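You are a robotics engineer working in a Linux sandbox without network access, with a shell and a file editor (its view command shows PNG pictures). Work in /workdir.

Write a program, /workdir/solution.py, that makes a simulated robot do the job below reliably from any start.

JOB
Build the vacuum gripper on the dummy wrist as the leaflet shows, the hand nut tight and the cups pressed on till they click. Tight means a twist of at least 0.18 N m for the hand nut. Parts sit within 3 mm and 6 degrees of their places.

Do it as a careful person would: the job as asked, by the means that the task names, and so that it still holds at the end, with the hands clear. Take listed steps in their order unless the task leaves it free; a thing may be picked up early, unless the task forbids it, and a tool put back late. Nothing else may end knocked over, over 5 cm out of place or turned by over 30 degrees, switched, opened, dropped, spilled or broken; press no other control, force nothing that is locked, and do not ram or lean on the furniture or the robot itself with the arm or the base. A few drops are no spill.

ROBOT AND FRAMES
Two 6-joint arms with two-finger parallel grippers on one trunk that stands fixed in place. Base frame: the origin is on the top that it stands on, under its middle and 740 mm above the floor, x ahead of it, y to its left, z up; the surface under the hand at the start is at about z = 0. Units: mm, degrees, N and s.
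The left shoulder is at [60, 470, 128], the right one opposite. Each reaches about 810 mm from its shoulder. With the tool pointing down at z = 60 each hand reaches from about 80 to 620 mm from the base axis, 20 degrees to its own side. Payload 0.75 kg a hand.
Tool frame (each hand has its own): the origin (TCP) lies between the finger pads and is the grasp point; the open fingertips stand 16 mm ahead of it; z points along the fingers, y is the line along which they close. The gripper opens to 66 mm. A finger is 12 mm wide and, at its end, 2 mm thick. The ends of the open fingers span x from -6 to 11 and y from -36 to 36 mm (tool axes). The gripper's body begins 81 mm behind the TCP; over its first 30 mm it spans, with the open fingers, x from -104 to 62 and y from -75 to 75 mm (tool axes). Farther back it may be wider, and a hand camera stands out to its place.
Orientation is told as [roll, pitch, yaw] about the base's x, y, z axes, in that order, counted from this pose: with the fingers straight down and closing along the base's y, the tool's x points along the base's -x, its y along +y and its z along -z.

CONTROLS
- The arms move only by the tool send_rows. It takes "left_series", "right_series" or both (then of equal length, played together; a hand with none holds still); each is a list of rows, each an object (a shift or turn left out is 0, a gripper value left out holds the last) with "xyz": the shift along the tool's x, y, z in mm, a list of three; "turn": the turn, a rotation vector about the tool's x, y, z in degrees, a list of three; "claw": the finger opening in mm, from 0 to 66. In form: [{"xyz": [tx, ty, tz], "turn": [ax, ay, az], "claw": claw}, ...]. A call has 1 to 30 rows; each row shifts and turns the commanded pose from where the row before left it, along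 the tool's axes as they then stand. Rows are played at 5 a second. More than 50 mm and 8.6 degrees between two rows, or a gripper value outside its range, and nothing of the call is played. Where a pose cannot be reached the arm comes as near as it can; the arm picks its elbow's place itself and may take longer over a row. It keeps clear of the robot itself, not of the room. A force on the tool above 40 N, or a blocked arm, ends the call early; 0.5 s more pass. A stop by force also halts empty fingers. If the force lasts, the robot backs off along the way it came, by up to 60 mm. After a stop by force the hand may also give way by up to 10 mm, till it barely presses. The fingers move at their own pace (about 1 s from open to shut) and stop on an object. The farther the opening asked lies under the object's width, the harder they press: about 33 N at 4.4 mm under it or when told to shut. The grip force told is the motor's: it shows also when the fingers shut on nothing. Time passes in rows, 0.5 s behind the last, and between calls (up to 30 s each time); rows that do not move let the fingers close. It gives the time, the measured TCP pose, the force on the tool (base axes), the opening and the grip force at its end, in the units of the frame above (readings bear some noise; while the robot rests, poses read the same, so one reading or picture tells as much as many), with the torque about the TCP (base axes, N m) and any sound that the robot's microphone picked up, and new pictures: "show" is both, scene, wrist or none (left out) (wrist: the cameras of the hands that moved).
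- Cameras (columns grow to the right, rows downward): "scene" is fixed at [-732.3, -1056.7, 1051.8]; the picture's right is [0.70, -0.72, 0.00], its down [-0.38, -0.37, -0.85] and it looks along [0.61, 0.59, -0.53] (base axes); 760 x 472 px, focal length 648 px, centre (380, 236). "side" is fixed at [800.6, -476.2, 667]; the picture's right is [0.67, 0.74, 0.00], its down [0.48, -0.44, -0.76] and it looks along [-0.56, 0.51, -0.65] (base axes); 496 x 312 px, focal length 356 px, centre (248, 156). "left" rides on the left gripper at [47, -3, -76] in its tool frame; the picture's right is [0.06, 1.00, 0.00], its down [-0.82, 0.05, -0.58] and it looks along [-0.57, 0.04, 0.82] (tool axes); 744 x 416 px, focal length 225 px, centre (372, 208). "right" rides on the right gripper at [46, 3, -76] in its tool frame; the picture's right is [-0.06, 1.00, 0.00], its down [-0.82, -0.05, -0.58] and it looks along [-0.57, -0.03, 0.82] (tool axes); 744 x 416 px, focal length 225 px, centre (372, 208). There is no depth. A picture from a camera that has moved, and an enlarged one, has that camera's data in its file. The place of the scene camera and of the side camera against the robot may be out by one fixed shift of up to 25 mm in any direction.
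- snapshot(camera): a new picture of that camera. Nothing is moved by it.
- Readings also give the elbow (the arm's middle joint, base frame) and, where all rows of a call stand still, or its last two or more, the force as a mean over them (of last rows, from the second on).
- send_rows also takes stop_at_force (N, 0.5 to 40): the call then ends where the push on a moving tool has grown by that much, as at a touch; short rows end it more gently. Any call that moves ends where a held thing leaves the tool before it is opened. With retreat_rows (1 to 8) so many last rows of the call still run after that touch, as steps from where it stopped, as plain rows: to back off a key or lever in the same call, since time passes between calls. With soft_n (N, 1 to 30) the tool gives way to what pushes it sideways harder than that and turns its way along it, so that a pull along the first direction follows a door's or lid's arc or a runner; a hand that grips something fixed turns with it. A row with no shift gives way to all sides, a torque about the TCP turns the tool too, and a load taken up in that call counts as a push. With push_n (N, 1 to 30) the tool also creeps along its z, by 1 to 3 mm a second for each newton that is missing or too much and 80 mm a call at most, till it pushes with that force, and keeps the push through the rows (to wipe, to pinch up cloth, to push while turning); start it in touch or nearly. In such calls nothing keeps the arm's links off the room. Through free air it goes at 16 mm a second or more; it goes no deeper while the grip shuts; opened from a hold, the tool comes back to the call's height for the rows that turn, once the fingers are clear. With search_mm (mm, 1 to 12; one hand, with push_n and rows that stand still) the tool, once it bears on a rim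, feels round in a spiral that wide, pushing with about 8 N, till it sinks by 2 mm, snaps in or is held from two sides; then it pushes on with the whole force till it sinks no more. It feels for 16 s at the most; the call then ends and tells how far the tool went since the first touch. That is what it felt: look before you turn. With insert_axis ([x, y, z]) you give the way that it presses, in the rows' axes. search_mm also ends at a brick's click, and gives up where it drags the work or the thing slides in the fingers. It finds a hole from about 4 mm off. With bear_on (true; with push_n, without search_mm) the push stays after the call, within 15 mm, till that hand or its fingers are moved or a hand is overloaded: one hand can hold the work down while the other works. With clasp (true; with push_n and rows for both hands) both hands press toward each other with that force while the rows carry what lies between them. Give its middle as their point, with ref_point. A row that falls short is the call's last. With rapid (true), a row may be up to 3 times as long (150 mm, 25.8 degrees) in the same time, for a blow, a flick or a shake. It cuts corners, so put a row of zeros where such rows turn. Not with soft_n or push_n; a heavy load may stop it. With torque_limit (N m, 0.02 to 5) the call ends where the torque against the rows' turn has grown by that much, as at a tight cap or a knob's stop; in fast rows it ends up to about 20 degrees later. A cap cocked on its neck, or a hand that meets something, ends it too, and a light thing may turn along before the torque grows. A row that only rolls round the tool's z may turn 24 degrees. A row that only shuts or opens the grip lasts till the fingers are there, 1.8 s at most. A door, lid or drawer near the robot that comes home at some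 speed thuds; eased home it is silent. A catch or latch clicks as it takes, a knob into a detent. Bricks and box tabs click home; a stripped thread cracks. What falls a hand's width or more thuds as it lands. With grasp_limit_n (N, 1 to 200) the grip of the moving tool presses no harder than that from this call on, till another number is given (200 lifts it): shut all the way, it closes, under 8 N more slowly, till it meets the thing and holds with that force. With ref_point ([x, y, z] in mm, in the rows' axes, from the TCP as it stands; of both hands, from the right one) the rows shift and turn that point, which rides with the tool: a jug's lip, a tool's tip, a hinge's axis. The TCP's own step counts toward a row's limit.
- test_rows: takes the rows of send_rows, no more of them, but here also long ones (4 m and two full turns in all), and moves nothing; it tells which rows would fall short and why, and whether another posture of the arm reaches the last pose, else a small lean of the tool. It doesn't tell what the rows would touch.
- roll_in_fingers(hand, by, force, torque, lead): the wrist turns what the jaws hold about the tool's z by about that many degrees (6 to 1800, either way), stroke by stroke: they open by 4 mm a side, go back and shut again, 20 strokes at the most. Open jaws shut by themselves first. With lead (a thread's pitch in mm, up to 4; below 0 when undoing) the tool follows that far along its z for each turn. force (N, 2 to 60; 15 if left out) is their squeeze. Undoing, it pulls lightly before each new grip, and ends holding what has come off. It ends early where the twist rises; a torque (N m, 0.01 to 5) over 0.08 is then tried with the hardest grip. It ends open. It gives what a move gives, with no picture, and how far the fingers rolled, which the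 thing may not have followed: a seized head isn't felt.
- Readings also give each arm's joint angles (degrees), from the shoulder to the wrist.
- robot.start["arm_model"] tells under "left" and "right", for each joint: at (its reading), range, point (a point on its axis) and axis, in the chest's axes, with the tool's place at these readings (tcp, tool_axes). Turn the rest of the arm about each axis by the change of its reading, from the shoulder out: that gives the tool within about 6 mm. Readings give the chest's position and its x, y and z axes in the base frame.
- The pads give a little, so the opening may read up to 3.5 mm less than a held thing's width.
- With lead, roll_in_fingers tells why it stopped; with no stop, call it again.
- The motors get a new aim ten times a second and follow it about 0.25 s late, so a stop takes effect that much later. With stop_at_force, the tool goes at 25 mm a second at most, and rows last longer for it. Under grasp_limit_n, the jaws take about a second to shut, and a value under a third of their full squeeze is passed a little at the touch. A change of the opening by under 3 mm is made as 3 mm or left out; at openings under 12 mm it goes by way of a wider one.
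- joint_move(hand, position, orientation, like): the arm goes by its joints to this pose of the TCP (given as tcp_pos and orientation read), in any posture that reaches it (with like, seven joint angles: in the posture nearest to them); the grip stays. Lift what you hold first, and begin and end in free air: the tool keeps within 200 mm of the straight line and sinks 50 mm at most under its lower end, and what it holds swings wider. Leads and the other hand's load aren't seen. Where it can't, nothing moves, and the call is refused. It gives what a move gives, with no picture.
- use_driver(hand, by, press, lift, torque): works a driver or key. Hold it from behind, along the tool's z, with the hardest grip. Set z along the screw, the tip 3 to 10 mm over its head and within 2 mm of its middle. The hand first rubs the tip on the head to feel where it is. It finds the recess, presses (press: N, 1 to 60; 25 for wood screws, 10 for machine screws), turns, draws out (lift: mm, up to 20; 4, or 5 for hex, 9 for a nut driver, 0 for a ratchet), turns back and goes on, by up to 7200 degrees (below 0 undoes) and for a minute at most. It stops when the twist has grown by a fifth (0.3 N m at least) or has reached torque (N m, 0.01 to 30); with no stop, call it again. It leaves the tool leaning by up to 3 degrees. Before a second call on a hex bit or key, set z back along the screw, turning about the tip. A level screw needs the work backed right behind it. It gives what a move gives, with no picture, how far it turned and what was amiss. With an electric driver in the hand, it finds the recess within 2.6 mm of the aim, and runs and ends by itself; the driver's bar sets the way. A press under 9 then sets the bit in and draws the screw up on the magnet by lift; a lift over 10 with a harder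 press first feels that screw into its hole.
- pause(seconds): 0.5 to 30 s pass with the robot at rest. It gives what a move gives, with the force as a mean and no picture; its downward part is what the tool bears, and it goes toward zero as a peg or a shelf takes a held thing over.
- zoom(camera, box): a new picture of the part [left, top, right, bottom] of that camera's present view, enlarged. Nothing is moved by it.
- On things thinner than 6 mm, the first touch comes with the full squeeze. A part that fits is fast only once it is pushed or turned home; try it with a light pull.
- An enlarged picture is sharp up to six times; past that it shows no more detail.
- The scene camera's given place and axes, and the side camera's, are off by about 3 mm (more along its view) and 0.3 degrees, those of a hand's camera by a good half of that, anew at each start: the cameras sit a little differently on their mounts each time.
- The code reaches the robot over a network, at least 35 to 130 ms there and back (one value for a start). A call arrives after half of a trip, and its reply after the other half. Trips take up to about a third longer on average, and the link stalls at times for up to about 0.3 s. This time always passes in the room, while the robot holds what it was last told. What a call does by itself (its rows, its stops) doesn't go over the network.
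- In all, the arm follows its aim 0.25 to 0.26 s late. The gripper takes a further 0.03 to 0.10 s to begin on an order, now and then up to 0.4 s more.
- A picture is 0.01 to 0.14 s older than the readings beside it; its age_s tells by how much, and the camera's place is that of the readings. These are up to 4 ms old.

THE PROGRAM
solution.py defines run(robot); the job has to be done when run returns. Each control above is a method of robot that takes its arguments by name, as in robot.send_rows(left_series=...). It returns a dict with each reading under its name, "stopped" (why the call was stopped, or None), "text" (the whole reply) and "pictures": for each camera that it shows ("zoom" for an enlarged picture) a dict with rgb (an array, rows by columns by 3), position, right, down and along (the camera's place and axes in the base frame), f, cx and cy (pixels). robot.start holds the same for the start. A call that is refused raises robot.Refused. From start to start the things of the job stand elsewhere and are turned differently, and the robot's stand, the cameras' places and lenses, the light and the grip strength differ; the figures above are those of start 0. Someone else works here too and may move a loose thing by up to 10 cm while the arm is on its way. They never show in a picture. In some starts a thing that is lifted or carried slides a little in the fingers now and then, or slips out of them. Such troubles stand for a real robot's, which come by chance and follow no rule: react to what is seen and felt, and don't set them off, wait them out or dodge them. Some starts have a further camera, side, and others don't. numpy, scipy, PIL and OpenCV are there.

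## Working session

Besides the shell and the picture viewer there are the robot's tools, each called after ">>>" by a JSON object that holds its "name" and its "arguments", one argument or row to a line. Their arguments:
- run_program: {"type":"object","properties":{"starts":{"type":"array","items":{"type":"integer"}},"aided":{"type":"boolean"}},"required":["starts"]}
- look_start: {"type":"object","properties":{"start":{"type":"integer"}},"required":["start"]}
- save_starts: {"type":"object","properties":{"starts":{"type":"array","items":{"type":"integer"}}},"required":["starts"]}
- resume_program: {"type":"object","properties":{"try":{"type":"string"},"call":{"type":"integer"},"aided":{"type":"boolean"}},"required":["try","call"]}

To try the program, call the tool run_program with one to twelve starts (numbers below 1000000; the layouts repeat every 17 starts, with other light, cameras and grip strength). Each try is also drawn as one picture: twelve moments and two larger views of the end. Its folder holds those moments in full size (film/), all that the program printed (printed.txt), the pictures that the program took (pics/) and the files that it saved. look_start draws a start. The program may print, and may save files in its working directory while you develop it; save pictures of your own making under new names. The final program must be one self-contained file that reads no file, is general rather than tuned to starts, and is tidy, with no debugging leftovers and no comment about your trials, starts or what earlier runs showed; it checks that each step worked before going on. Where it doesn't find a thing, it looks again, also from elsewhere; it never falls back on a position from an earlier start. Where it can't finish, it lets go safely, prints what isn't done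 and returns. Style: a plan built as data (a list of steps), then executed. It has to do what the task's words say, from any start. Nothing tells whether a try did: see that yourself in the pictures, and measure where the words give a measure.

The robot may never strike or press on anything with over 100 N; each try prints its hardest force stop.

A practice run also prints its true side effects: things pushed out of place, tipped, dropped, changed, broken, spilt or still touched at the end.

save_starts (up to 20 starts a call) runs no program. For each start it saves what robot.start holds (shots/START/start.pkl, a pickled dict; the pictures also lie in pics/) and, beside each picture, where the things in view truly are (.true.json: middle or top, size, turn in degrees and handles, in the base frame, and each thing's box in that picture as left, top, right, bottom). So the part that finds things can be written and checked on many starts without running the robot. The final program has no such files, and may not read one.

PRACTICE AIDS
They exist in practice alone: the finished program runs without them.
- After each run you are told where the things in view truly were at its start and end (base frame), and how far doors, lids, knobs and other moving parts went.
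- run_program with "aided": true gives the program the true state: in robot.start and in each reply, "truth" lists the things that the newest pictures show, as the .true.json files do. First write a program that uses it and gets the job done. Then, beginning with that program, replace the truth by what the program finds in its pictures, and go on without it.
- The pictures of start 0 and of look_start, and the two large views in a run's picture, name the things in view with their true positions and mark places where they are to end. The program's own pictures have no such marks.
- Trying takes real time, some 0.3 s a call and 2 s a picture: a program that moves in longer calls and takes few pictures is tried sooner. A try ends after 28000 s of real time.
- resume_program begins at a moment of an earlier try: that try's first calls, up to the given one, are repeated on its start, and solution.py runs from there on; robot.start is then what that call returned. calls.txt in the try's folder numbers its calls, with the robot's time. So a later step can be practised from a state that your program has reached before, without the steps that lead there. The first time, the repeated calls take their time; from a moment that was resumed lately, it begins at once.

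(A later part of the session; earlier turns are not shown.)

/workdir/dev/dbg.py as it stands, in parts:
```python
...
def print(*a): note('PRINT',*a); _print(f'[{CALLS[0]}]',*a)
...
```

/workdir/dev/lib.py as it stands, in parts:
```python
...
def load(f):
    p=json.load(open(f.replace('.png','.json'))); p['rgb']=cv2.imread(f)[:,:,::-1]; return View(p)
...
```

```bash
cd /workdir; cat dev/p6_job.py; cat dev/p5_eyes.py
```

```text
# ---------------------------------------------------------------- the bench: what stands where, and getting about

CARRY_HEIGHT = 190.0
SURVEY = ((230, -24), (250, -8), (270, 9), (290, 26))


def hand_at(x, y, z, yaw=0.0, lean=0.0):
    return standing(x, y, yaw, z) @ turn(y=-lean) @ pose(TOOL_DOWN)


def clearance(T, gap, cloud):
    """The room that the hand has at this pose; its body needs more than the fingers."""
    near = apply(inv(T), cloud[np.abs(cloud - T[:3, 3] + 90 * T[:3, 2]).max(1) < 175])
    body = min(BODY.distance(near), apply(T, BODY.cloud)[:, 2].min())
    return min(hand_shape(round(gap)).distance(near), body - 5)


def climb(side, T, step=18.0):
    """Poses from T straight up to the carrying height."""
    height = max(CARRY_HEIGHT - T[2, 3], 0)
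    poses = [raised(side, T, h) for h in np.linspace(0, height, math.ceil(height / step) + 1)[1:]]
    return [T] + [P for P in poses if P is not None]


def assembled(mounted):
    """The dummy wrist with these parts on it, as one shape."""
    shape = Shape(25, 2.0).add(WRIST.shape)
    for kind, x in mounted:
        shape.add(kind.shape, x, kind.seat)
    return shape


class Bench:
    def __init__(self, robot):
        self.robot, self.reckoning = robot, Reckoning()
        self.arms = [Arm(robot, side, self.reckoning) for side in ("left", "right")]
        self.things, self.mounted, self.wrist_found, self.leaflet = [], [], False, None
        self.tint, self.busy = {}, None

    def seat(self, kind, x):
        return self.reckoning.wrist() @ shift(x, 0, kind.seat)

    def build(self, mounted=None):
        return assembled(self.mounted if mounted is None else mounted), self.reckoning.wrist()

    def landmark(self):
        """The part of the build that the next part has to fit, and what else may hide it."""
        top = [(kind, x) for kind, x in self.mounted if kind is not ADAPTER]
        shape = Shape(80, 1.5).add(STUD) if top else Shape(40, 1.5).add(WRIST.shape)
        for kind, x in top:
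            shape.add(kind.shape, x, kind.seat)
        return shape, [(kind.shape, self.seat(kind, x)) for kind, x in self.mounted if not top]

    def scenery(self):
        robot = [(POLE, np.eye(4))] + [(ARM_FOOT, shift(*shoulder[:2])) for shoulder in SHOULDER.values()]
        return robot + ([(LEAFLET, self.leaflet)] if self.leaflet is not None else [])

    def obstacles(self, but=None, mounted=None):
        shapes = self.scenery() + [self.build(mounted)] + [(t.kind.shape, t.X) for t in self.things if t is not but]
        return np.vstack([apply(X, shape.cloud) for shape, X in shapes])

    def screens(self, arm, but=None):
        """What may hide a loose thing from this arm's camera."""
        return [arm.hand(), self.build()] + [(t.kind.shape, t.X) for t in self.things if t is not but and t.kind.round]

    def use(self, arm):
        """Make room for this arm."""
        if self.busy not in (None, arm):
            self.park(self.busy)
        self.busy = arm

    def park(self, arm):
        y = SHOULDER[arm.side][1]
        self.travel(arm, hand_at(270, 0.85 * y, 280, -0.04 * y))

    def travel(self, arm, goal):
        """Up, across by the joints (round the tall things if need be) and down."""
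        arm.reading_for(goal)
        if np.linalg.norm((goal - arm.T)[:2, 3]) < 25 and apart(goal, arm.T)[1] < 15:
            return arm.slide(goal, 18.0)
        up = [arm.reading_for(T) for T in climb(arm.side, arm.T)]
        down = [arm.reading_for(T) for T in climb(arm.side, goal)[::-1]]
        tall = np.vstack([apply(X, shape.cloud) for shape, X in self.scenery()])
        offsets, best = self.reckoning.offsets(arm.side), None
        for pull in (0, 15, 30, 45):
            via = (up[-1] + down[0]) / 2 + pull * np.array([0, -1, 0.8, 0, 0.2, 0])
            across = [a + (b - a) * s for a, b in ((up[-1], via), (via, down[0])) for s in np.linspace(0, 1, 7)[1:]]
            room = min(self.room(arm, forward(arm.side, q + offsets), tall) for q in across[1:-2])
            if best is None or room > best[0]:
                best = room, via
            if room > 25:
                break
        arm.follow(up[1:] + [best[1]] + down, pace=0.9)

    def room(self, arm, T, cloud):
        room = clearance(T, arm.gap, cloud)
        if arm.held is not None:
            room = min(room, arm.held.kind.shape.distance(apply(inv(T @ arm.in_hand), cloud)))
        return room

    def hover(self, arm, at, back, z, yaw=0.0, lean=0.0):
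        """Hold the hand over a spot, drawn back toward its shoulder; whether the arm can."""
        out = unit((at - SHOULDER[arm.side]) * (1, 1, 0))
        heading = math.degrees(math.atan2(out[1], out[0]))
        T = raised(arm.side, hand_at(*(at - back * out)[:2], z, heading + yaw, lean), 0)
        tall = np.vstack([apply(X, shape.cloud) for shape, X in self.scenery()])
        if T is None or posture(arm.side, T) is None or clearance(T, 66, tall) < 15:
            return False
        self.travel(arm, T)
        return True

    # ------------------------------------------------------------ looking

    def find_wrist(self, arm):
        """Find the dummy wrist from above, with a camera whose pose is still rough."""
        for x, lean in ((250, -2), (230, -18), (280, 14), (200, -30)):
            self.travel(arm, hand_at(x, math.copysign(150, SHOULDER[arm.side][1]), 300, 0, lean))
            view = arm.look()
            self.tint.setdefault(arm.side, table_tint(view, [arm.hand()]))
            found = []
            for pixels, _ in blobs(view, self.tint[arm.side], WRIST, open_ground(view, [arm.hand()])):
                guesses = [X for z in (-15, 10) for X in guesses_from(view, pixels, WRIST, shift(z=z))]
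                found.append(locate(view, WRIST.shape, guesses, 25, (30, 30, 30, 6, 6, 8), [arm.hand()]))
            for rough in sorted(found, key=lambda f: -f.score)[:2]:
                close = arm.look(apply(rough.X, WRIST.shape.cloud), 15)
                fit = locate(close, WRIST.shape, [rough.X], 8, (20, 20, 30, 6, 6, 6), [arm.hand()])
                if fit.score < GOOD_FIT:
                    continue
                towards = self.reckoning.x[32] if self.wrist_found else 90
                fit.X = fit.X @ turn(z=180 * (abs(wrap(yaw_of(fit.X) - towards)) > 90))
                if not self.wrist_found:
                    self.reckoning.x[30:] = fit.X[0, 3], fit.X[1, 3], yaw_of(fit.X)
                if self.reckoning.observe(arm, close, WRIST.shape, fit):
                    self.wrist_found = True
                    return
        raise Trouble("the dummy wrist was not found")

    def sight_build(self, arm, view, reach=6.0, wide=1.0):
        """Fit the build in this picture and correct the reckoning by it; its pose, or None."""
        (shape, others), X = self.landmark(), self.reckoning.wrist()
        others += [arm.hand()] + ([(arm.held.kind.shape, arm.T @ arm.in_hand)] if arm.held else [])
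        fit = locate(view, shape, [X], reach, wide * np.array([4, 4, 3, 1, 1, 1]), others)
        if fit.score > GOOD_FIT and self.reckoning.observe(arm, view, shape, fit):
            return fit.X
        return None

    def calibrate(self):
        """Show each hand's camera the dummy wrist from several postures."""
        for arm in sorted(self.arms, key=lambda a: -abs(a.T[1, 3])):
            self.park(arm)
            arm.rest()
        for arm in self.arms:
            self.use(arm)
            self.find_wrist(arm)
            seen = 0
            for stance in ((60, 220, 0, 10), (30, 190, 70, 0), (30, 190, -70, 0), (90, 150, 0, 35), (0, 170, 0, 0)):
                if self.hover(arm, self.reckoning.wrist()[:3, 3], *stance):
                    view = arm.look(apply(self.reckoning.wrist(), WRIST.shape.cloud), 20)
                    seen += self.sight_build(arm, view, 25, 3) is not None
            if seen < 2:
                raise Trouble("the dummy wrist was not seen well enough")

    def find_leaflet(self):
        guesses = [standing(x, y, yaw) for y in range(-350, 351, 70) for x in range(380, 621, 40)
                   for yaw in range(-24, 25, 8)]
        guesses.sort(key=lambda X: abs(X[1, 3]))
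        for arm, y, lean in itertools.product(self.arms[::-1], (70, 200), (44, 34)):
            self.use(arm)
            self.travel(arm, hand_at(220, math.copysign(y, SHOULDER[arm.side][1]), 320, 0, lean))
            fit = locate(arm.look(), LEAFLET, guesses, 45, (40, 40, 6, 1, 1, 6), [arm.hand()], keep=6)
            if fit.score > 0.5:
                self.leaflet = standing(fit.X[0, 3], fit.X[1, 3], yaw_of(fit.X))
                return

    def fit_part(self, arm, view, kind, guesses, reach, spread, others, shape=None, **options):
        """Fit a part by its edges and by its colour."""
        shape, share = shape or kind.shape, COLOURS[kind.colour][-1]
        mask = colour_mask(view, self.tint[arm.side], kind.colour)

        def judge(X):
            return min(colour_match(view, mask, shape, X, arm.hand()) / share, 1.0) if share else 1.0

        return locate(view, shape, guesses, reach, spread, others, judge=judge, **options)

    def known(self, colour, at):
        return any(t.kind.colour == colour and np.linalg.norm((t.middle - at)[:2]) < 18 + t.kind.size[0] / 4
                   for t in self.things)

    def identify(self, arm, view, pixels, kind, reach):
        """Fit a thing to a patch of a picture, in an enlarged one, in each way that it can rest."""
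        best, close = Fit(None), None
        for rest in kind.rests:
            guesses = guesses_from(view, pixels, kind, rest)
            close = close or arm.look(apply(guesses[0], kind.shape.cloud), reach + 5)
            spread = (reach, reach, 5, 1.5, 1.5, 6)
            fit = self.fit_part(arm, close, kind, guesses, reach, spread, self.screens(arm), level=True)
            fit.score -= 0.04 * max(abs(fit.X[2, 3] - rest[2, 3]) - 4, 0)
            best = max(best, fit, key=lambda f: f.score)
        return best

    def scan(self, arm, kinds):
        """Add the things of these kinds that this arm's camera sees from where it is."""
        view = arm.look()
        ground = open_ground(view, [arm.hand(), self.build()] + self.scenery())
        for kind in kinds:
            for pixels, whole in blobs(view, self.tint[arm.side], kind, ground):
                points = on_level(view, pixels, 15)
                if self.known(kind.colour, (points.min(0) + points.max(0)) / 2):
                    continue
                fit = self.identify(arm, view, pixels, kind, 20 if whole else 45)
                if fit.score > (GOOD_FIT if whole else 0.75) and not self.known(kind.colour, Thing(kind, fit.X).middle):
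                    self.things.append(Thing(kind, fit.X))
                    if kind is STRIP and fit.X[2, 3] > 7 and not any(t.kind is REST for t in self.things):
                        self.things.append(Thing(REST, fit.X @ inv(STRIP.rests[0])))

    def survey(self, kinds=KINDS):
        for arm in sorted(self.arms, key=lambda a: a is not self.busy):
            self.use(arm)
            for x, lean in SURVEY:
                self.travel(arm, hand_at(x, math.copysign(200, SHOULDER[arm.side][1]), 300, 0, lean))
                self.scan(arm, kinds)

    def look_round(self, arm, kind, at):
        """Look for a thing that is not where it was, from above that spot."""
        count = len(self.things)
        for stance in ((40, 250, 0, 10), (40, 230, 90, 10), (40, 230, -90, 10)):
            if len(self.things) == count and self.hover(arm, at, *stance):
                self.scan(arm, (kind,))

    def recheck(self, arm, thing):
        """Look closely at a thing under the hand and correct its place; whether it is still there."""
        kind, others = thing.kind, self.screens(arm, thing)
        view = arm.look(thing.cloud, 14)
        about = shift(*thing.middle)
        guesses = [about @ turn(z=a) @ inv(about) @ thing.X for a in (0, -3, 3)[:1 if kind.round else 3]]
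        fit = self.fit_part(arm, view, kind, guesses, 14, (14, 14, 5, 1.5, 1.5, 6), others, level=True)
        if fit.score < GOOD_FIT:
            return False
        level = min(kind.rests, key=lambda rest: abs(rest[2, 3] - fit.X[2, 3]) + tilt_of(rest))[2, 3]
        free = refine(view, kind.shape, fit.X, (5, 5, 10, 4, 4, 4), others, reaches=(0.7, 0.5))
        thing.X = fit.X
        if (free.score > GOOD_FIT and tilt_of(free.X) < 3 and abs(free.X[2, 3] - level) < 4
                and self.reckoning.observe(arm, view, kind.shape, free, level)):
            middle = apply(free.X, (0, 0, kind.shape.middle))
            thing.X = standing(*middle[:2], yaw_of(free.X), middle[2] - kind.shape.middle)
        return True

    def sight_held(self, arm):
        """Look how the part sits in the fingers; whether it is seen there."""
        kind, in_hand = arm.held.kind, arm.in_hand
        if kind.round:
            in_hand = in_hand @ turn(z=math.degrees(math.atan2(in_hand[1, 1], in_hand[1, 0])) - 90)
        shapes = [kind.shape]
        if kind is CUP:
            shapes = [Squashed(kind.shape, (1, min((arm.gap + give) / kind.width, 1), 1)) for give in (2, 3.5, 5)]
        spot = shift(z=kind.grip_z)
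        for reach, turns, keep, enough in ((6, (0,), 3, 0.74), (18, range(-80, 81, 8), 8, GOOD_FIT)):
            view = arm.look(apply(arm.T @ in_hand, kind.shape.cloud), reach + 1)
            guesses = [arm.T @ in_hand @ spot @ turn(y=a) @ inv(spot) for a in turns]
            fit = max((self.fit_part(arm, view, kind, guesses, reach, (3, 2, 3, 1.5, 4, 1.5), [arm.hand()], shape, keep=keep)
                       for shape in shapes), key=lambda f: f.score)
            if fit.score > enough:
                arm.in_hand = inv(arm.T) @ fit.X
                return True
        return False

    def sight_seated(self, arm, kind, x):
        """The pose of a part that was let go at its place, or None."""
        for stance, reach in ((None, 5), ((30, 200, 0, 10), 15), ((30, 200, 80, 10), 15), ((30, 200, -80, 10), 15)):
            if stance is None or self.hover(arm, self.seat(kind, x)[:3, 3], *stance):
                X = self.seat(kind, x)
                view = arm.look(apply(X, kind.shape.cloud), reach + 7)
                guesses = [shift(z=z) @ X for z in np.arange(0, kind.lift if stance or kind is NUT else 1, 6)]
                rest = self.build([part for part in self.mounted if part != (kind, x)])
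                fit = self.fit_part(arm, view, kind, guesses, reach, (3, 3, 5, 3, 3, 3), [arm.hand(), rest])
                if fit.score > GOOD_FIT:
                    return fit.X
        return None


# ---------------------------------------------------------------- finding things

# hue (degrees) and strength of each colour, counted from the table's own, and how much of a part shows it
COLOURS = {"green": (135, 190, 0.4, 9, 0.88), "brass": (67, 92, 0.5, 9, 0.5), "orange": (25, 64, 0.55, 9, 0.72),
           "red": (-20, 16, 0.4, 9, 0.85), "blue": (-150, -108, 0.42, 9, 0.72), "grey": (-150, -60, 0.08, 0.4, 0)}
GOOD_FIT = 0.6


def chroma(view):
    logs = np.log(view.smooth + 12)
    return logs[..., :2] - logs[..., 1:]


def on_level(view, pixels, z):
    """Where the lines of sight through these pixels come down to that height."""
    rays = view.rays(pixels) @ view.T[:3, :3].T
    return view.T[:3, 3] + rays * ((z - view.T[2, 3]) / np.minimum(rays[..., 2:], -1e-3))


def in_work_area(points):
    return (np.abs(points[..., 0] - 280) < 380) & (np.abs(points[..., 1]) < 640)


def hidden(view, points, others, grow=1.0):
    hit = np.zeros(len(points), bool)
    for shape, X in others:
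        hit |= shape.hides(apply(inv(X), points), apply(inv(X), view.T[:3, 3]), grow)
    return hit


def open_ground(view, others, stride=4):
    """A coarse mask of the pixels that look at the work area."""
    grid = np.stack(np.meshgrid(np.arange(0, view.w, stride), np.arange(0, view.h, stride)), -1) + (stride - 1) / 2
    points = on_level(view, grid.reshape(-1, 2), 0.0)
    free = (in_work_area(points) & ~hidden(view, points, others)).reshape(grid.shape[:2])
    return np.repeat(np.repeat(free, stride, 0), stride, 1)[:view.h, :view.w]


def table_tint(view, others):
    return np.median(chroma(view)[open_ground(view, others)], axis=0)


def colour_mask(view, tint, colour):
    a, b = np.moveaxis(chroma(view) - tint, 2, 0)
    low, high, weak, strong, _ = COLOURS[colour]
    strength = np.hypot(a, b)
    hue = wrap(np.degrees(np.arctan2(b, a)) - (low + high) / 2)
    return (np.abs(hue) < (high - low) / 2) & (strength > weak) & (strength < strong)


def colour_match(view, mask, shape, X, hand):
    """How well a fitted shape and the coloured patch at its place cover each other, from 0 to 1."""
    rim = view.project(apply(inv(view.T) @ X, shape.outline(apply(inv(X), view.T[:3, 3]), 4.0)[0]))
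    margin = 0.12 * np.ptp(rim, axis=0)
    ticks = np.linspace(rim.min(0) - margin, rim.max(0) + margin, 50)
    pixels = np.stack(np.meshgrid(*ticks.T), -1).reshape(-1, 2)
    pixels = pixels[view.inside(pixels, 0)].astype(int)
    far = apply(view.T, 2000 * view.rays(pixels))
    free = ~hidden(view, far, [hand])
    covered, coloured = hidden(view, far[free], [(shape, X)], 0.0), mask[pixels[free, 1], pixels[free, 0]]
    return (covered & coloured).sum() / max((covered | coloured).sum(), 1)


def blobs(view, tint, kind, ground):
    """Patches of a kind's colour and about its size: their pixels, and whether they are seen whole."""
    mask = (colour_mask(view, tint, kind.colour) & ground).astype(np.uint8)
    if kind.colour == "grey":
        mask = cv2.morphologyEx(mask, cv2.MORPH_OPEN, np.ones((4, 4), np.uint8))
    count, labels = cv2.connectedComponents(cv2.morphologyEx(mask, cv2.MORPH_CLOSE, np.ones((3, 3), np.uint8)))
    edge = cv2.erode(ground.astype(np.uint8), np.ones((5, 5), np.uint8), borderValue=0) == 0
    for label in range(1, count):
        rows, columns = np.nonzero(labels == label)
        if len(rows) < 8:
            continue
        pixels = np.c_[columns, rows]
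        length = max(cv2.minAreaRect(on_level(view, pixels, 15)[:, :2].astype(np.float32))[1])
        least = 0.35 * min(kind.size) if kind.round else 0.6 * max(kind.size)
        if least < length < 1.5 * max(kind.size) + 30:
            yield pixels, not edge[rows, columns].any()


def guesses_from(view, pixels, kind, rest):
    """Poses in that way of resting which might have given this patch."""
    points = on_level(view, pixels, min(Thing(kind, rest).middle[2], 20))
    (x, y), (a, b), angle = cv2.minAreaRect(points[:, :2].astype(np.float32))
    if kind.round:
        yaws = range(0, 360, 15) if lies(rest) else [0]
    else:
        yaws = angle + 90 * (b > a) + np.array([-4, 0, 4]) if kind.size[0] > 150 else range(0, 180, 9)
    return [standing(x, y, yaw) @ rest for yaw in yaws]
```

```bash
cd /workdir; cat dev/lg; cat dev/dbg.py; grep -n "" runs/029_start218/log.txt | sed -n '/stem at -47/,$p' | cut -c1-220 | head -90
```

```text
#!/bin/bash
# lg run from-pattern [lines]
f=$(ls -d /workdir/runs/$1*|head -1)/log.txt
sed -n "/$2/,\$p" $f | grep -v 'obs .* ok\|joint_move\|^  *[~^]*$' | sed 's/ sd .*//; s/ lag .*gap/ gap/; s/send_rows //; s/stopped in row . (\w* hand): //; s/the \w* tool went since the first touch/went/; s/  */ /g' | cut -c1-${W:-200} | head -${3:-60}


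# ---- development only
import pickle,time,traceback,os
np.set_printoptions(precision=2,suppress=True,linewidth=200)
_LOG=open('log.txt','w',buffering=1); VIEWS=[]; CALLS=[0]
def note(*a): _LOG.write(' '.join(map(str,(f'[{CALLS[0]}]',)+a))+'\n')
class Counting:
    def __init__(s,robot,n=0): s._r=robot; s.start=robot.start; s.Refused=robot.Refused; CALLS[0]=n
    def __getattr__(s,name):
        f=getattr(s._r,name)
        def g(**k):
            r=f(**k); CALLS[0]+=1
            if name not in('zoom','snapshot'):
                extra=[l for l in r.get('text','').split('\n') if l and not l.startswith(('left','right','chest','time','truth','picture'))]
                extra+=[f'{a}: {b}' for a,b in r.items() if not a.startswith(('left','right','chest','time','truth','picture','text','stopped')) and not any(l.startswith(a) for l in extra)]
                if extra or name not in('send_rows','joint_move') or (len(k)>1 and name!='joint_move'):
                    note('  ',name,{a:b for a,b in k.items() if 'series' not in a and a not in('position','orientation','insert_axis')},'t',r.get('time'),' / '.join(extra).replace('; the commanded pose is now the measured one',' [cmd=meas]'))
            return r
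        return g
def xyz(X): return '(%.1f %.1f %.1f | %.1f tilt %.1f)'%(*X[:3,3],yaw_of(X),angle_between(X[:3,2],UP))
_look=Arm.look
def look(s,*a,**k):
    v=_look(s,*a,**k); v.n=CALLS[0]
    VIEWS.append(dict(n=CALLS[0],h=s.side,q=v.q,jpg=cv2.imencode('.webp',v.rgb,[cv2.IMWRITE_WEBP_QUALITY,101])[1],f=v.f,centre=v.centre,T=v.T,tool=s.T,gap=s.gap,fits=[])); v.rec=VIEWS[-1]
    return v
Arm.look=look
_locate=locate
def shape_name(sh):
    for k in KINDS+(WRIST,):
        if k.shape is sh or k.shape is getattr(sh,'shape',0): return k.name
    return 'leaflet' if sh is globals().get('LEAFLET') else 'build'
def locate(view,shape,guesses,*a,**k):
    f=_locate(view,shape,guesses,*a,**k); d=twist(inv(guesses[0])@f.X)
    note('   fit',shape_name(shape),'score %.2f n %d'%(f.score,f.count),xyz(f.X),'moved',d.round(1),'sd',None if f.covariance is None else np.sqrt(np.diag(f.covariance)).round(2))
    if hasattr(view,'rec'):
        others=a[2] if len(a)>2 else k.get('others',())
        view.rec['fits'].append((shape_name(shape),f.score,inv(view.T)@f.X,seen_edges(view,shape,f.X,others,shape.step)[1].astype(np.float32)))
    return f
_observe=Reckoning.observe
def observe(s,arm,view,shape,fit,level=None):
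    b=arm.T; ok=_observe(s,arm,view,shape,fit,level)
    note('   obs',arm.side,'ok' if ok else 'REJECTED','chi %.1f'%s.chi,'tool moved',(arm.T-b)[:3,3].round(1),'dq',s.offsets(arm.side).round(1),'cam',s.mount_shift(arm.side)[:3,3].round(1),'wrist',s.x[30:].round(1))
    return ok
Reckoning.observe=observe
def finish(robot):
    pickle.dump((robot.start.get('truth'),VIEWS),open('views.pkl','wb')); pickle.dump(FOLLOWS,open('follows.pkl','wb'))
BYNAME={k.name:k for k in KINDS+(REST,)}
def save(job,name):
    st=dict(n=CALLS[0],K=dict(job.reckoning.__dict__),things=[(t.kind.name,t.X) for t in job.things],mounted=[(k.name,x) for k,x in job.mounted],
      job={k:v for k,v in job.__dict__.items() if k not in('robot','reckoning','arms','things','mounted','busy')},busy=job.busy and job.busy.side,
      arms=[({k:v for k,v in a.__dict__.items() if k not in('robot','reckoning','held','reply','picture','rest','sink')},a.held and (a.held.kind.name,a.held.X)) for a in job.arms])
    pickle.dump(st,open(f'state_{name}.pkl','wb')); note('STATE',name)
def restore(robot,st):
    job=Job.__new__(Job); job.robot=robot; job.reckoning=Reckoning(); job.reckoning.__dict__.update(st['K']); job.__dict__.update(st['job'])
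    job.things=[Thing(BYNAME[k],X) for k,X in st['things']]; job.mounted=[(BYNAME[m[0]],m[1]) for m in st['mounted']]; job.arms=[]
    for d,held in st['arms']:
        a=Arm.__new__(Arm); a.__dict__.update(d); a.robot,a.reckoning,a.held=robot,job.reckoning,held and Thing(BYNAME[held[0]],held[1]); job.arms.append(a); a.reply=robot.start
    job.busy=next((a for a in job.arms if a.side==st['busy']),None); CALLS[0]=st['n']
    return job
def where(arm,goal,frame,tag=''):
    A,B=goal@frame,arm.T@frame; d=np.r_[(B-A)[:3,3],rotvec(B[:3,:3]@A[:3,:3].T)]
    note('  ',tag,'off',d.round(2),'F',arm.force.round(1),'lag',(arm.q-arm.aim).round(2),'gap',arm.gap)
_take=Job.take
def take(s,m):
    note('TAKE',m.thing.kind.name,m.arm.side,'slant %.0f %.0f'%(180-tilt_of(m.pick),180-tilt_of(m.place)),'cost %.1f room %.1f'%(m.cost,m.room),xyz(m.thing.X),'q',inverse(m.arm.side,m.pick).round(0),inverse(m.arm.side,m.place).round(0)); _take(s,m); note('   gap',m.arm.gap)
Job.take=take
_settle=Arm.settle
def settle(s,goal,frame,*a,**k):
    n=CALLS[0]; r=_settle(s,goal,frame,*a,**k); where(s,goal,frame,'settled in %d'%(CALLS[0]-n)); return r
Arm.settle=settle
_press=Arm.press
def press(s,*a,**k):
    F=s.in_hand if s.held else shift(0,0,FINGERTIP); T=s.T; rest=s.rest; seen=[]
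    def r(): seen.append((s.T,s.force)); rest()
    s.rest=r
    try: _press(s,*a,**k)
    finally: del s.rest
    U,f=seen[0]; note('   pressed',((U@F)-(T@F))[:3,3].round(1),'at',xyz(U@F),'F',f,'gap',s.gap,'rest',((s.T@F)-(U@F))[:3,3].round(1),s.force)
Arm.press=press
FOLLOWS=[]
_follow=Arm.follow
def follow(s,readings,pace=1.0,free=True,**k):
    import sys
    rec=dict(n=CALLS[0],side=s.side,q0=s.q,aim0=s.aim,path=np.array(readings),lag=s.lag.copy(),free=free,held=s.held and s.held.kind.name,by=sys._getframe(1).f_code.co_name)
    _follow(s,readings,pace,free,**k); rec.update(q=s.q,aim=s.aim,F=s.force); FOLLOWS.append(rec)
Arm.follow=follow
_lower=Arm.lower
def lower(s,goal,*a):
    F=s.in_hand if s.held else shift(0,0,FINGERTIP); seq=[]; sink=s.sink
    def k(*b,**c): sink(*b,**c); d=((s.T-goal)@F)[:3,3]; seq.append('%.0f(%.1f,%.1f)'%(d[2],d[0],d[1]))
    s.sink=k
    try: _lower(s,goal,*a)
    finally: del s.sink
    note('   lowered',' '.join(seq),'F',s.force,'tilt %.1f'%tilt_of(s.T@F))
Arm.lower=lower
_bear=Arm.bear
def bear(s,T,F,force):
    _bear(s,T,F,force); where(s,T,F,'bear %d'%force)
Arm.bear=bear
_roll=Arm.roll
def roll(s,*a,**k):
    r=_roll(s,*a,**k); note('   roll q6 %.0f'%s.q[5],r,'tw %.2f'%s.twisting(),xyz(s.T@shift(0,0,FINGERTIP)@turn(x=180)),'gap',s.gap); return r
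Arm.roll=roll
_carry_out=carry_out
def carry_out(job,step,*a):
    save(job,step.name.replace('fit the ','').replace(' mm','').replace(' at ','').replace(' ','_')); return _carry_out(job,step,*a)
_print=print
def print(*a): note('PRINT',*a); _print(f'[{CALLS[0]}]',*a)
_run=run
def run(robot):
    robot=Counting(robot)
    try: _run(robot)
    except Exception as e: note(traceback.format_exc()); print('EXC',repr(e))
    finish(robot)
def run_from(robot,path,first):
    robot=Counting(robot); job=restore(robot,pickle.load(open('/workdir/runs/'+path,'rb')))
    try:
        for step in PLAN[next(i for i,s in enumerate(PLAN) if first in s.name):]:
            if not carry_out(job,step): break
    except Exception as e: note(traceback.format_exc()); print('EXC',repr(e))
    finish(robot)
```

View /workdir/runs/029_start218/film.png

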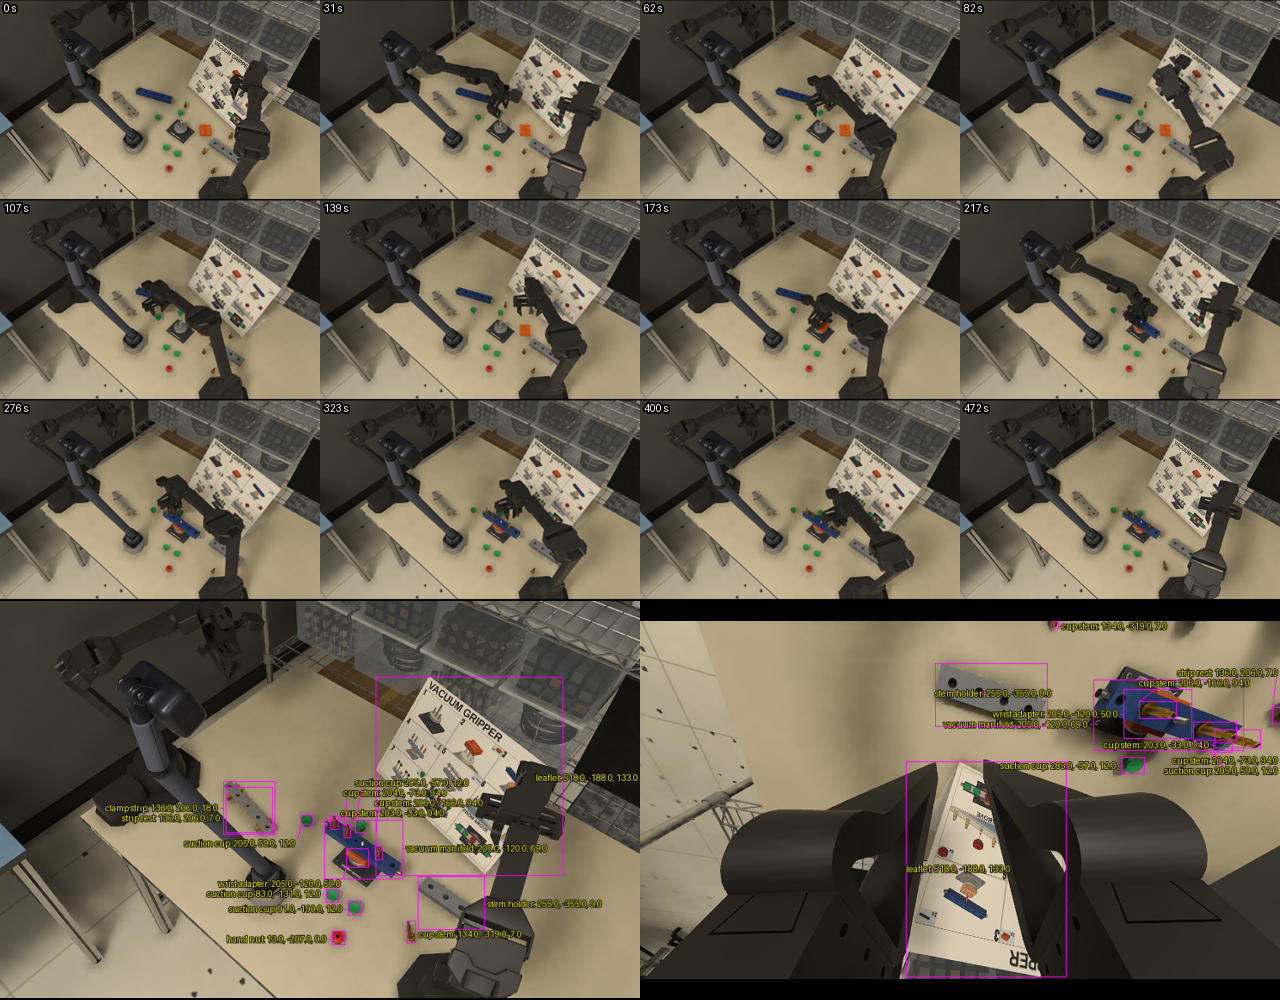

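```bash
cd /workdir; W=210 dev/lg 029_start218 'STATE stem-87' 110
```

```text
[238] STATE stem-87
[238] TAKE stem right slant 0 0 cost 5.4 room 6.5 (126.2 -363.2 0.6 | 0.1 tilt 0.5) q [ 58. -33. 159. -0. 54. 43.] [ 62. -5. 121. 0. 65. 2.]
[241] fit stem score 0.85 n 190 (126.8 -360.9 1.5 | 0.3 tilt 0.6) moved [ 0.5 2.2 0.9 0.3 -0.6 0.2]
[246] settled in 2 off [ 0.48 -2.77 57.48 -0.36 0.5 -0.24] F [-0.3 0.3 1. ] gap 23.6
[247] PRINT fit the stem at -87 mm: the stem was not gripped
[253] fit stem score 0.84 n 201 (124.6 -362.2 0.3 | 0.0 tilt 0.1) moved [ 0.2 1.1 0.3 -0.1 -0. 0. ]
[253] fit stem score 0.28 n 271 (117.5 -356.4 10.1 | 162.9 tilt 96.5) moved [-1.2 3.4 15.6 17.2 -2.5 2.3]
[253] TAKE stem right slant 0 0 cost 6.7 room 5.0 (124.6 -362.2 0.3 | 0.0 tilt 0.1) q [ 60. -33. 159. -0. 54. -30.] [ 62. -5. 121. 0. 65. 3.]
[256] fit stem score 0.88 n 189 (124.0 -360.3 0.5 | 0.1 tilt 0.3) moved [-0.6 1.9 0.2 0.4 0.2 0. ]
[261] settled in 2 off [-4.41 -2.44 26.52 -0.2 0.52 -1.38] F [ 0.1 1.5 -0.3] gap 23.9
[263] gap 5.4
[265] fit stem score 0.87 n 127 (204.0 -190.3 150.3 | 60.1 tilt 7.5) moved [-1.6 6. 0. 0.8 0.2 1. ]
[266] fit build score 0.95 n 405 (200.3 -117.8 -1.2 | 91.4 tilt 0.2) moved [-0.4 0.1 -1.2 -0. 0.2 1.7]
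[273] settled in 3 off [-1.21 -1.5 53.38 1.72 -1.1 0.23] F [ 0.5 -0.6 0.3] gap 5.2
[275] lowered 96(7.7,15.3) 134(6.7,11.0) F [-0.9 -3.9 -3.6] tilt 6.2
[276] {'push_n': 9, 'search_mm': 3} t 394.6 
[277] pressed [ 4.5 2.9 -77. ] at (213.1 -190.6 125.0 | 60.0 tilt 6.6) F [ 0.6 -0.2 0.8] gap 5.4 rest [ 2.1 3.4 -10. ] [0.1 0.6 1.8]
[281] fit stem score 0.86 n 146 (203.3 -204.1 90.6 | 60.3 tilt 2.2) moved [-1.8 -0.1 -0.1 -0.4 2. 0. ]
[282] fit build score 0.92 n 186 (200.3 -117.2 -0.2 | 90.5 tilt 0.4) moved [ 0.3 0.6 -0.2 0.4 -0. 0.1]
[285] {} t 402.6 stops so far: 1, the hardest at 48 N / the force on the tool passed its limit at 48 N (the readings are from after the stop) [cmd=meas]
[286] PRINT fit the stem at -87 mm: the move was stopped: the force on the tool passed its limit at 48 N (the readings are from after the stop); the commanded pose is now the measured one
[288] {} t 406.1 stops so far: 1, the hardest at 48 N
[289] fit stem score 0.87 n 165 (204.6 -201.2 98.5 | 61.1 tilt 1.5) moved [-6.4 0.1 2.7 -0. 3. 0. ]
[290] {} t 410.1 stops so far: 1, the hardest at 48 N
[291] fit stem score 0.88 n 168 (139.7 -303.0 18.6 | 60.3 tilt 6.2) moved [-2. 0.1 1.3 0.3 5.6 -0. ]
[292] {} t 412.4 stops so far: 1, the hardest at 48 N
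[293] {} t 413.9 stops so far: 1, the hardest at 48 N / the held thing left the tool [cmd=meas]
[294] PRINT fit the stem at -87 mm: the move was stopped: the held thing left the tool; the commanded pose is now the measured one
[296] {} t 416.5 stops so far: 1, the hardest at 48 N
[297] {} t 420.9 stops so far: 1, the hardest at 48 N
[298] {} t 422.8 stops so far: 1, the hardest at 48 N
[300] fit stem score 0.50 n 194 (127.4 -327.6 -1.4 | -0.0 tilt 1.5) moved [-1.5 -6.1 -1.4 -1.5 -0.4 -0. ]
[300] fit stem score 0.88 n 261 (114.5 -335.3 8.0 | -134.6 tilt 99.9) moved [ 1.9 -16.9 9.2 -43.3 0.8 -7.5]
[300] TAKE stem right slant 1 0 cost 0.8 room 18.3 (114.5 -335.3 8.0 | -134.6 tilt 99.9) q [ 64. -16. 153. -0. 43. 20.] [ 69. -12. 148. 1. 44. -112.]
[301] {} t 425.2 stops so far: 1, the hardest at 48 N
[302] {} t 428.3 stops so far: 1, the hardest at 48 N
[303] fit stem score 0.87 n 256 (114.7 -334.7 9.1 | -136.1 tilt 100.1) moved [-1.1 0.3 0.4 0.4 0.2 0.3]
[304] {} t 429.9 stops so far: 1, the hardest at 48 N
[305] {} t 431.1 stops so far: 2, the hardest at 50 N / the force on the tool passed its limit at 50 N (the readings are from after the stop) [cmd=meas]
[306] PRINT fit the stem at -87 mm: the move was stopped: the force on the tool passed its limit at 50 N (the readings are from after the stop); the commanded pose is now the measured one
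[307] TAKE stem right slant 1 1 cost 0.8 room 19.1 (114.7 -334.7 9.1 | -136.1 tilt 100.1) q [ 63. -16. 153. 0. 44. 20.] [ 69. -12. 148. 1. 44. -112.]
[308] {} t 434.3 stops so far: 2, the hardest at 50 N
[309] {} t 435.6 stops so far: 2, the hardest at 50 N
[310] fit stem score 0.88 n 259 (115.1 -334.9 9.8 | -134.8 tilt 100.0) moved [-0.7 -0.4 0.1 -0. -0.1 -0.2]
[311] {} t 437.4 stops so far: 2, the hardest at 50 N
[312] {} t 438.4 stops so far: 2, the hardest at 50 N
[313] {} t 439.3 stops so far: 2, the hardest at 50 N
[313] settled in 0 off [0.37 0.84 1.87 0.24 0.17 0.51] F [-2.9 -7.4 29.1] gap 23.6
[314] {} t 440.4 stops so far: 3, the hardest at 50 N / the force on the tool passed its limit at 40 N (the readings are from after the stop) [cmd=meas]
[314] PRINT fit the stem at -87 mm: the stem was not gripped
[316] {} t 442.1 stops so far: 3, the hardest at 50 N
[317] {} t 447.1 stops so far: 3, the hardest at 50 N
[318] {} t 448.8 stops so far: 3, the hardest at 50 N
[320] fit stem score 0.52 n 194 (127.5 -330.3 1.6 | -0.0 tilt 1.9) moved [-0.9 -7.9 1.6 -1.8 -0.6 -0. ]
[320] fit stem score 0.87 n 263 (114.6 -335.7 7.4 | -132.5 tilt 99.7) moved [ 2.4 -16.7 9.8 -42.4 0.4 -7.7]
[320] TAKE stem right slant 1 0 cost 0.9 room 17.6 (114.6 -335.7 7.4 | -132.5 tilt 99.7) q [ 64. -16. 153. -1. 43. 22.] [ 69. -12. 148. 0. 44. -111.]
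[321] {} t 451.3 stops so far: 3, the hardest at 50 N
[322] {} t 454.4 stops so far: 3, the hardest at 50 N
[323] fit stem score 0.89 n 255 (114.9 -334.7 9.1 | -133.9 tilt 99.8) moved [-1.9 0.5 0.6 0.4 0. 0.2]
[324] {} t 456.3 stops so far: 3, the hardest at 50 N
[325] {} t 457.4 stops so far: 3, the hardest at 50 N
[326] {} t 458.2 stops so far: 3, the hardest at 50 N
[326] settled in 0 off [-0.37 -0.02 2.55 0.04 -0.14 0.61] F [-6.7 -8.5 32.1] gap 23.4
[327] {} t 459.0 stops so far: 4, the hardest at 50 N / the force on the tool passed its limit at 40 N (the readings are from after the stop) [cmd=meas]
[327] PRINT fit the stem at -87 mm: the stem was not gripped
[327] STATE let_go
[329] {} t 460.7 stops so far: 4, the hardest at 50 N
[330] {} t 465.9 stops so far: 4, the hardest at 50 N
[331] {} t 468.0 stops so far: 4, the hardest at 50 N
[333] fit stem score 0.54 n 191 (123.9 -325.8 -2.0 | -0.1 tilt 1.1) moved [-3.5 -2.9 -2. -0.8 0.8 -0.1]
[333] fit stem score 0.86 n 261 (111.5 -333.8 8.0 | -137.9 tilt 99.6) moved [ 2.2 -14. 7.7 -43.6 0.7 -6.8]
[333] STATE clear_the_hands
[334] {} t 471.1 stops so far: 4, the hardest at 50 N
[335] {} t 472.1 stops so far: 4, the hardest at 50 N
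[335] PRINT Not done: fit the stem at -87 mm; fit the clamp strip; fit the hand nut; tighten the hand nut; fit the cup at +87 mm; fit the cup at +47 mm; fit the cup at -47 mm; fit the cup at -87 mm
```

```bash
cd /workdir; cat > dev/fl.py <<'E'
import sys,pickle,glob,numpy as np
np.set_printoptions(precision=1,suppress=True,linewidth=220)
run=sorted(glob.glob('/workdir/runs/'+sys.argv[1]+'*'))[0]; a,b=map(int,sys.argv[2].split('-'))
for r in pickle.load(open(run+'/follows.pkl','rb')):
    if a<=r['n']<=b: print(r['n'],r['side'][0],r['by'],len(r['path']),'goal',r['path'][-1],'miss',(r['q']-r['path'][-1]).round(2),'lag',r['q']-r['aim'],'F',r['F'])
E
dev/py dev/fl.py 029_start218 228-277; sed -n '236,248p' runs/029_start218/calls.txt | cut -c1-300; cat dev/p1_geom.py | sed -n '60,150p'
```

```text
228 r sink 1 goal [ 65.7   1.  113.   -1.6  64.7   6.4] miss [-0.1  0.1 -0.1  0.1 -0.1  0. ] lag [-0.   0.5 -0.4  0.1  0.4  0.3] F [ 0.2 -0.1  2.4]
229 r sink 1 goal [ 65.7   1.3 113.4  -1.6  63.9   6.4] miss [-0.1 -0.2 -0.3  0.1  0.2  0. ] lag [-0.   0.2 -0.6  0.1  0.7  0.4] F [-1.3 -1.9 13.2]
230 r sink 1 goal [ 65.7   1.5 113.6  -1.6  63.6   6.4] miss [-0.1 -0.4 -0.2  0.   0.3  0. ] lag [-0.  -0.1 -0.6  0.   0.7  0.4] F [-0.4 -2.3 15.4]
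231 r sink 2 goal [ 65.7   1.8 114.   -1.6  62.8   6.4] miss [-0.1 -0.8 -0.4 -0.   0.5 -0.1] lag [-0.  -0.4 -0.7 -0.   0.9  0.2] F [-1.6 -4.3 16.3]
232 r sink 1 goal [ 65.7   1.6 113.8  -1.6  63.2   6.4] miss [-0.2 -0.6 -0.1  0.1 -0.2 -0.5] lag [-0.1 -0.3 -0.4  0.1  0.7 -0.4] F [-2.  -4.5 13.2]
233 r sink 2 goal [ 65.7   1.9 114.2  -1.6  62.5   6.4] miss [-0.2 -0.8 -0.2  0.2 -0.  -0.3] lag [-0.2 -0.5 -0.6  0.2  0.4 -0.3] F [-2.5 -5.8 17.4]
236 r rise 11 goal [ 65.7  -3.1 104.6  -1.1  76.    6.2] miss [-0.2  0.3 -0.2 -0.   0.1 -0. ] lag [ 0.1  1.8  0.4 -0.   0.1 -0. ] F [-0.3  0.4 -2.8]
239 r travel 9 goal [ 58.6 -41.  151.4  -2.2  68.6  44.5] miss [ 0.2  0.2 -0.3  0.1  0.4  0.5] lag [ 0.3 -0.1 -0.6  0.   0.9  0.5] F [0.3 1.1 2.5]
241 r take 6 goal [ 59.4 -35.1 157.6  -2.3  56.   45.1] miss [-0.6 -5.7 -6.4  0.2 12.8 -0.1] lag [-0.4 -6.  -6.9  0.2 13.5  0.1] F [0.1 0.5 2.3]
242 r sink 10 goal [ 59.4 -33.9 158.4  -2.3  54.1  45.1] miss [-1.4 -7.8 -7.8  0.3 16.5 -1. ] lag [-1.3 -8.1 -8.6  0.3 17.5 -0.7] F [0.8 2.6 2.2]
243 r sink 12 goal [ 59.4 -33.1 158.9  -2.3  52.8  45.1] miss [-1.2 -9.2 -8.6  0.2 18.6 -0.4] lag [-1.1 -9.5 -9.4  0.3 19.7 -0.1] F [-4.  -2.2 13.7]
244 r settle 2 goal [ 58.1 -42.3 150.3  -1.6  70.1  43.7] miss [ 0.2  0.3  0.2 -0.7  0.7  1.1] lag [-0.9 -9.1 -9.2 -0.8  1.7  1.4] F [0.4 0.5 2. ]
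245 r settle 2 goal [ 58.3 -42.  150.6  -1.7  69.6  43.9] miss [-0.2  0.4  0.  -0.4  0.4  0.1] lag [-1.1 -8.7 -9.1 -0.4  1.8  0.5] F [-0.3  0.3  1. ]
249 r rise 10 goal [ 58.2 -45.1 139.3  -1.8  84.2  43.9] miss [-0.1 -0.1  0.6 -0.  -0.6 -0.1] lag [ 0.   0.4  1.   0.1 -0.2 -0. ] F [-0.6 -0.6 -3.1]
250 r travel 4 goal [ 58.8 -58.4 126.5  -2.3 100.4   1.6] miss [-0.3 -0.2  0.7 -0.1 -0.6 -0.6] lag [-0.5  0.   1.1 -0.  -0.3 -0.2] F [ 0.  -0.1 -3.8]
254 r travel 8 goal [ 60.6 -41.2 151.4  -2.4  68.4 -28.6] miss [ 0.7 -0.3  0.6 -0.2 -0.6  0.2] lag [ 0.3 -0.6 -0.2 -0.2  1.   0.2] F [-0.4  0.3  2.3]
256 r take 6 goal [ 60.7 -35.  157.6  -2.2  55.9 -28.6] miss [ 0.2 -1.8 -1.3 -0.   2.8  0.7] lag [ 0.4 -2.3 -1.7 -0.3  4.   0.6] F [0.8 0.2 2.6]
257 r sink 4 goal [ 60.7 -33.9 158.4  -2.2  54.  -28.6] miss [ 0.5 -3.2 -2.   0.1  5.3  1.2] lag [ 0.8 -4.1 -2.8 -0.2  6.9  1.4] F [ 0.5 -0.1  2. ]
258 r sink 5 goal [ 60.7 -33.1 158.9  -2.2  52.6 -28.6] miss [ 0.5 -5.6 -3.1  0.5  9.1  1.7] lag [ 0.8 -6.5 -4.3  0.5 10.7  1.9] F [-0.4  2.1  0.6]
259 r settle 2 goal [ 61.2 -38.7 155.7  -2.5  60.6 -28. ] miss [ 0.1  0.1 -0.1  0.7  1.2  1.1] lag [ 0.8 -6.3 -4.3  0.7  2.7  1.3] F [-0.4  1.6 -0.7]
260 r settle 2 goal [ 61.3 -38.6 155.7  -2.5  60.6 -27.9] miss [ 0.   0.  -0.   0.8  1.1  1.1] lag [ 0.9 -6.3 -4.3  1.1  2.7  1.3] F [ 0.1  1.5 -0.3]
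262 r rise 4 goal [ 61.2 -40.5 153.4  -1.5  66.  -27.3] miss [-0.5 -5.2 -4.2  0.2  1.4  0.4] lag [ 0.3 -5.  -3.6  0.6  1.4  0.7] F [-0.3  0.1 -4.4]
263 r travel 9 goal [ 63.5  -9.2 113.3  -1.6  74.5   4.4] miss [-0.4 -5.3 -4.5  0.   2.2  0.1] lag [-0.5 -5.6 -5.7  0.4  3.8  0.2] F [0.1 0.4 1.8]
266 r slide 5 goal [ 62.9  -8.9 113.2  -2.7  74.2   3.5] miss [-0.6 -4.8 -4.8  0.1  1.8  0.1] lag [-0.4 -5.5 -5.9  0.5  3.4  0.3] F [-0.1  0.1  1.9]
267 r sink 12 goal [ 62.9  -8.6 114.   -2.7  73.    3.5] miss [ 0.1 -4.8 -4.4 -0.2  1.6  0. ] lag [-0.3 -5.8 -5.5  0.3  3.5  0.2] F [-0.3  0.4  0.4]
268 r sink 11 goal [ 62.9  -8.3 114.8  -2.7  72.    3.5] miss [-0.3 -4.1 -4.5  0.7  1.4 -0.1] lag [-0.5 -5.5 -6.   0.5  3.7  0.1] F [0.6 0.4 2.3]
269 r sink 11 goal [ 62.9  -8.2 115.2  -2.7  71.5   3.5] miss [ 0.2 -3.9 -4.1 -0.2  1.1  0. ] lag [-0.3 -5.6 -5.9  0.3  3.8  0.4] F [0.  1.4 1.6]
270 r settle 2 goal [ 62.9 -12.  111.1  -2.7  77.    3.5] miss [ 0.2  0.1  0.4  0.2  2.5 -0.1] lag [-0.1 -5.6 -5.5  0.3  3.   0.2] F [1.  2.7 0.6]
271 r settle 2 goal [ 62.9 -12.  111.5  -2.7  76.5   3.5] miss [ 0.2  0.1  0.1 -0.1  0.6 -0. ] lag [-0.1 -5.5 -5.4  0.2  3.7  0.3] F [0.3 1.4 1.3]
272 r settle 2 goal [ 62.9 -11.9 111.6  -2.7  76.4   3.5] miss [ 0.2  0.  -0.  -0.2  0.4  0. ] lag [-0.1 -5.5 -5.5  0.   3.8  0.4] F [ 0.5 -0.6  0.3]
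273 r sink 3 goal [ 62.9  -9.7 110.1  -2.7  78.1   3.5] miss [ 0.1 -3.3 -5.3  0.   2.1 -0.1] lag [-0.2 -5.4 -5.1  0.3  3.1  0. ] F [-1.6 -2.1 -3.3]
274 r sink 7 goal [ 62.9 -10.5 103.6  -2.7  85.4   3.4] miss [-0.1 -2.8 -5.8  0.   2.4 -0.1] lag [-0.5 -4.9 -5.6  0.3  3.4  0.3] F [-0.9 -3.9 -3.6]
236 320.1 s send_rows
237 323.1 s send_rows
238 323.1 s zoom
239 324.3 s send_rows
240 328.6 s send_rows
241 328.6 s zoom
242 329.6 s send_rows
243 332.2 s send_rows
244 335.5 s send_rows
245 336.3 s send_rows
246 337.4 s send_rows
247 338.6 s send_rows
248 339.3 s joint_move

def angle_between(a, b):
    return math.degrees(math.atan2(np.linalg.norm(np.cross(a, b)), np.dot(a, b)))


def swing(a, b):
    """The smallest rotation that takes direction a to direction b."""
    axis = np.cross(a, b)
    if np.linalg.norm(axis) < 1e-9:
        axis = np.cross(a, (1, 0, 0) if abs(unit(a)[0]) < 0.9 else (0, 1, 0))
    return rotation(unit(axis) * angle_between(a, b))


def wrap(deg, period=360.0):
    return (deg + period / 2) % period - period / 2


def blend(A, B, s):
    rot = A[:3, :3] @ rotation(s * rotvec(A[:3, :3].T @ B[:3, :3]))
    return pose(rot, (1 - s) * A[:3, 3] + s * B[:3, 3])


def twist(T):
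    """A small motion as three shifts and three turns."""
    return np.r_[T[:3, 3], rotvec(T)]


def slopes(function, x, step=0.01):
    """The derivatives of a vector function at x, a column for each input."""
    here = function(x)
    return np.array([function(x + step * e) - here for e in np.eye(len(x))]).T / step


def apart(A, B):
    """Distance (mm) and angle (degrees) between two poses."""
    return (float(np.linalg.norm(A[:3, 3] - B[:3, 3])),
            float(np.linalg.norm(rotvec(A[:3, :3].T @ B[:3, :3]))))


# ---------------------------------------------------------------- arm kinematics

SHOULDER = {"left": np.array([60.0, 470.0, 128.0]), "right": np.array([60.0, -470.0, 128.0])}
UPPER_ARM, ELBOW_BEND, FOREARM, TOOL_LENGTH = 305.85, 11.22, 300.0, 199.8
JOINT_RANGE = np.array([[-170, 170], [-100, 66], [24, 172], [-170, 170], [8, 122], [-170, 170]], float)


def rot_y(deg):
    c, s = math.cos(math.radians(deg)), math.sin(math.radians(deg))
    return np.array([[c, 0, s], [0, 1, 0], [-s, 0, c]])


def rot_z(deg):
    c, s = math.cos(math.radians(deg)), math.sin(math.radians(deg))
    return np.array([[c, -s, 0], [s, c, 0], [0, 0, 1]])


def links(side, q):
    """Elbow, wrist centre and tool pose at the joint angles q."""
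    waist = rot_z(q[0])
    elbow = SHOULDER[side] + waist @ rot_y(q[1] + ELBOW_BEND)[:, 2] * UPPER_ARM
    fore = waist @ rot_y(q[1] + q[2])
    wrist = elbow + fore[:, 2] * FOREARM
    rot = fore @ rot_z(q[3]) @ rot_y(q[4]) @ rot_z(q[5])
    return elbow, wrist, pose(rot, wrist + rot[:, 2] * TOOL_LENGTH)


def forward(side, q):
    return links(side, q)[2]


def inverse(side, T):
    """Joint angles (elbow up, wrist bent forward) for a tool pose, or None."""
    x, y, z = T[:3, 3] - T[:3, 2] * TOOL_LENGTH - SHOULDER[side]
    out = math.hypot(x, y)
    cosine = (out * out + z * z - UPPER_ARM ** 2 - FOREARM ** 2) / (2 * UPPER_ARM * FOREARM)
    if abs(cosine) >= 1:
        return None
    bend = math.acos(cosine)
    lean = math.atan2(out, z) - math.atan2(FOREARM * math.sin(bend), UPPER_ARM + FOREARM * cosine)
    q = [math.degrees(math.atan2(y, x)), math.degrees(lean) - ELBOW_BEND, math.degrees(bend) + ELBOW_BEND]
    W = (rot_z(q[0]) @ rot_y(q[1] + q[2])).T @ T[:3, :3]
    wrist = [math.atan2(W[1, 2], W[0, 2]), math.acos(min(1.0, max(-1.0, W[2, 2]))), math.atan2(W[2, 1], -W[2, 0])]
    return np.array(q + [math.degrees(a) for a in wrist])


def posture(side, T, slack=0.0):
    """Joint angles for a tool pose, if they keep clear of the joints' ends and of a straight arm."""
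    q = inverse(side, T)
    if q is None or (q < JOINT_RANGE[:, 0] + slack).any() or (q > JOINT_RANGE[:, 1] - slack).any():
        return None
    return q
```

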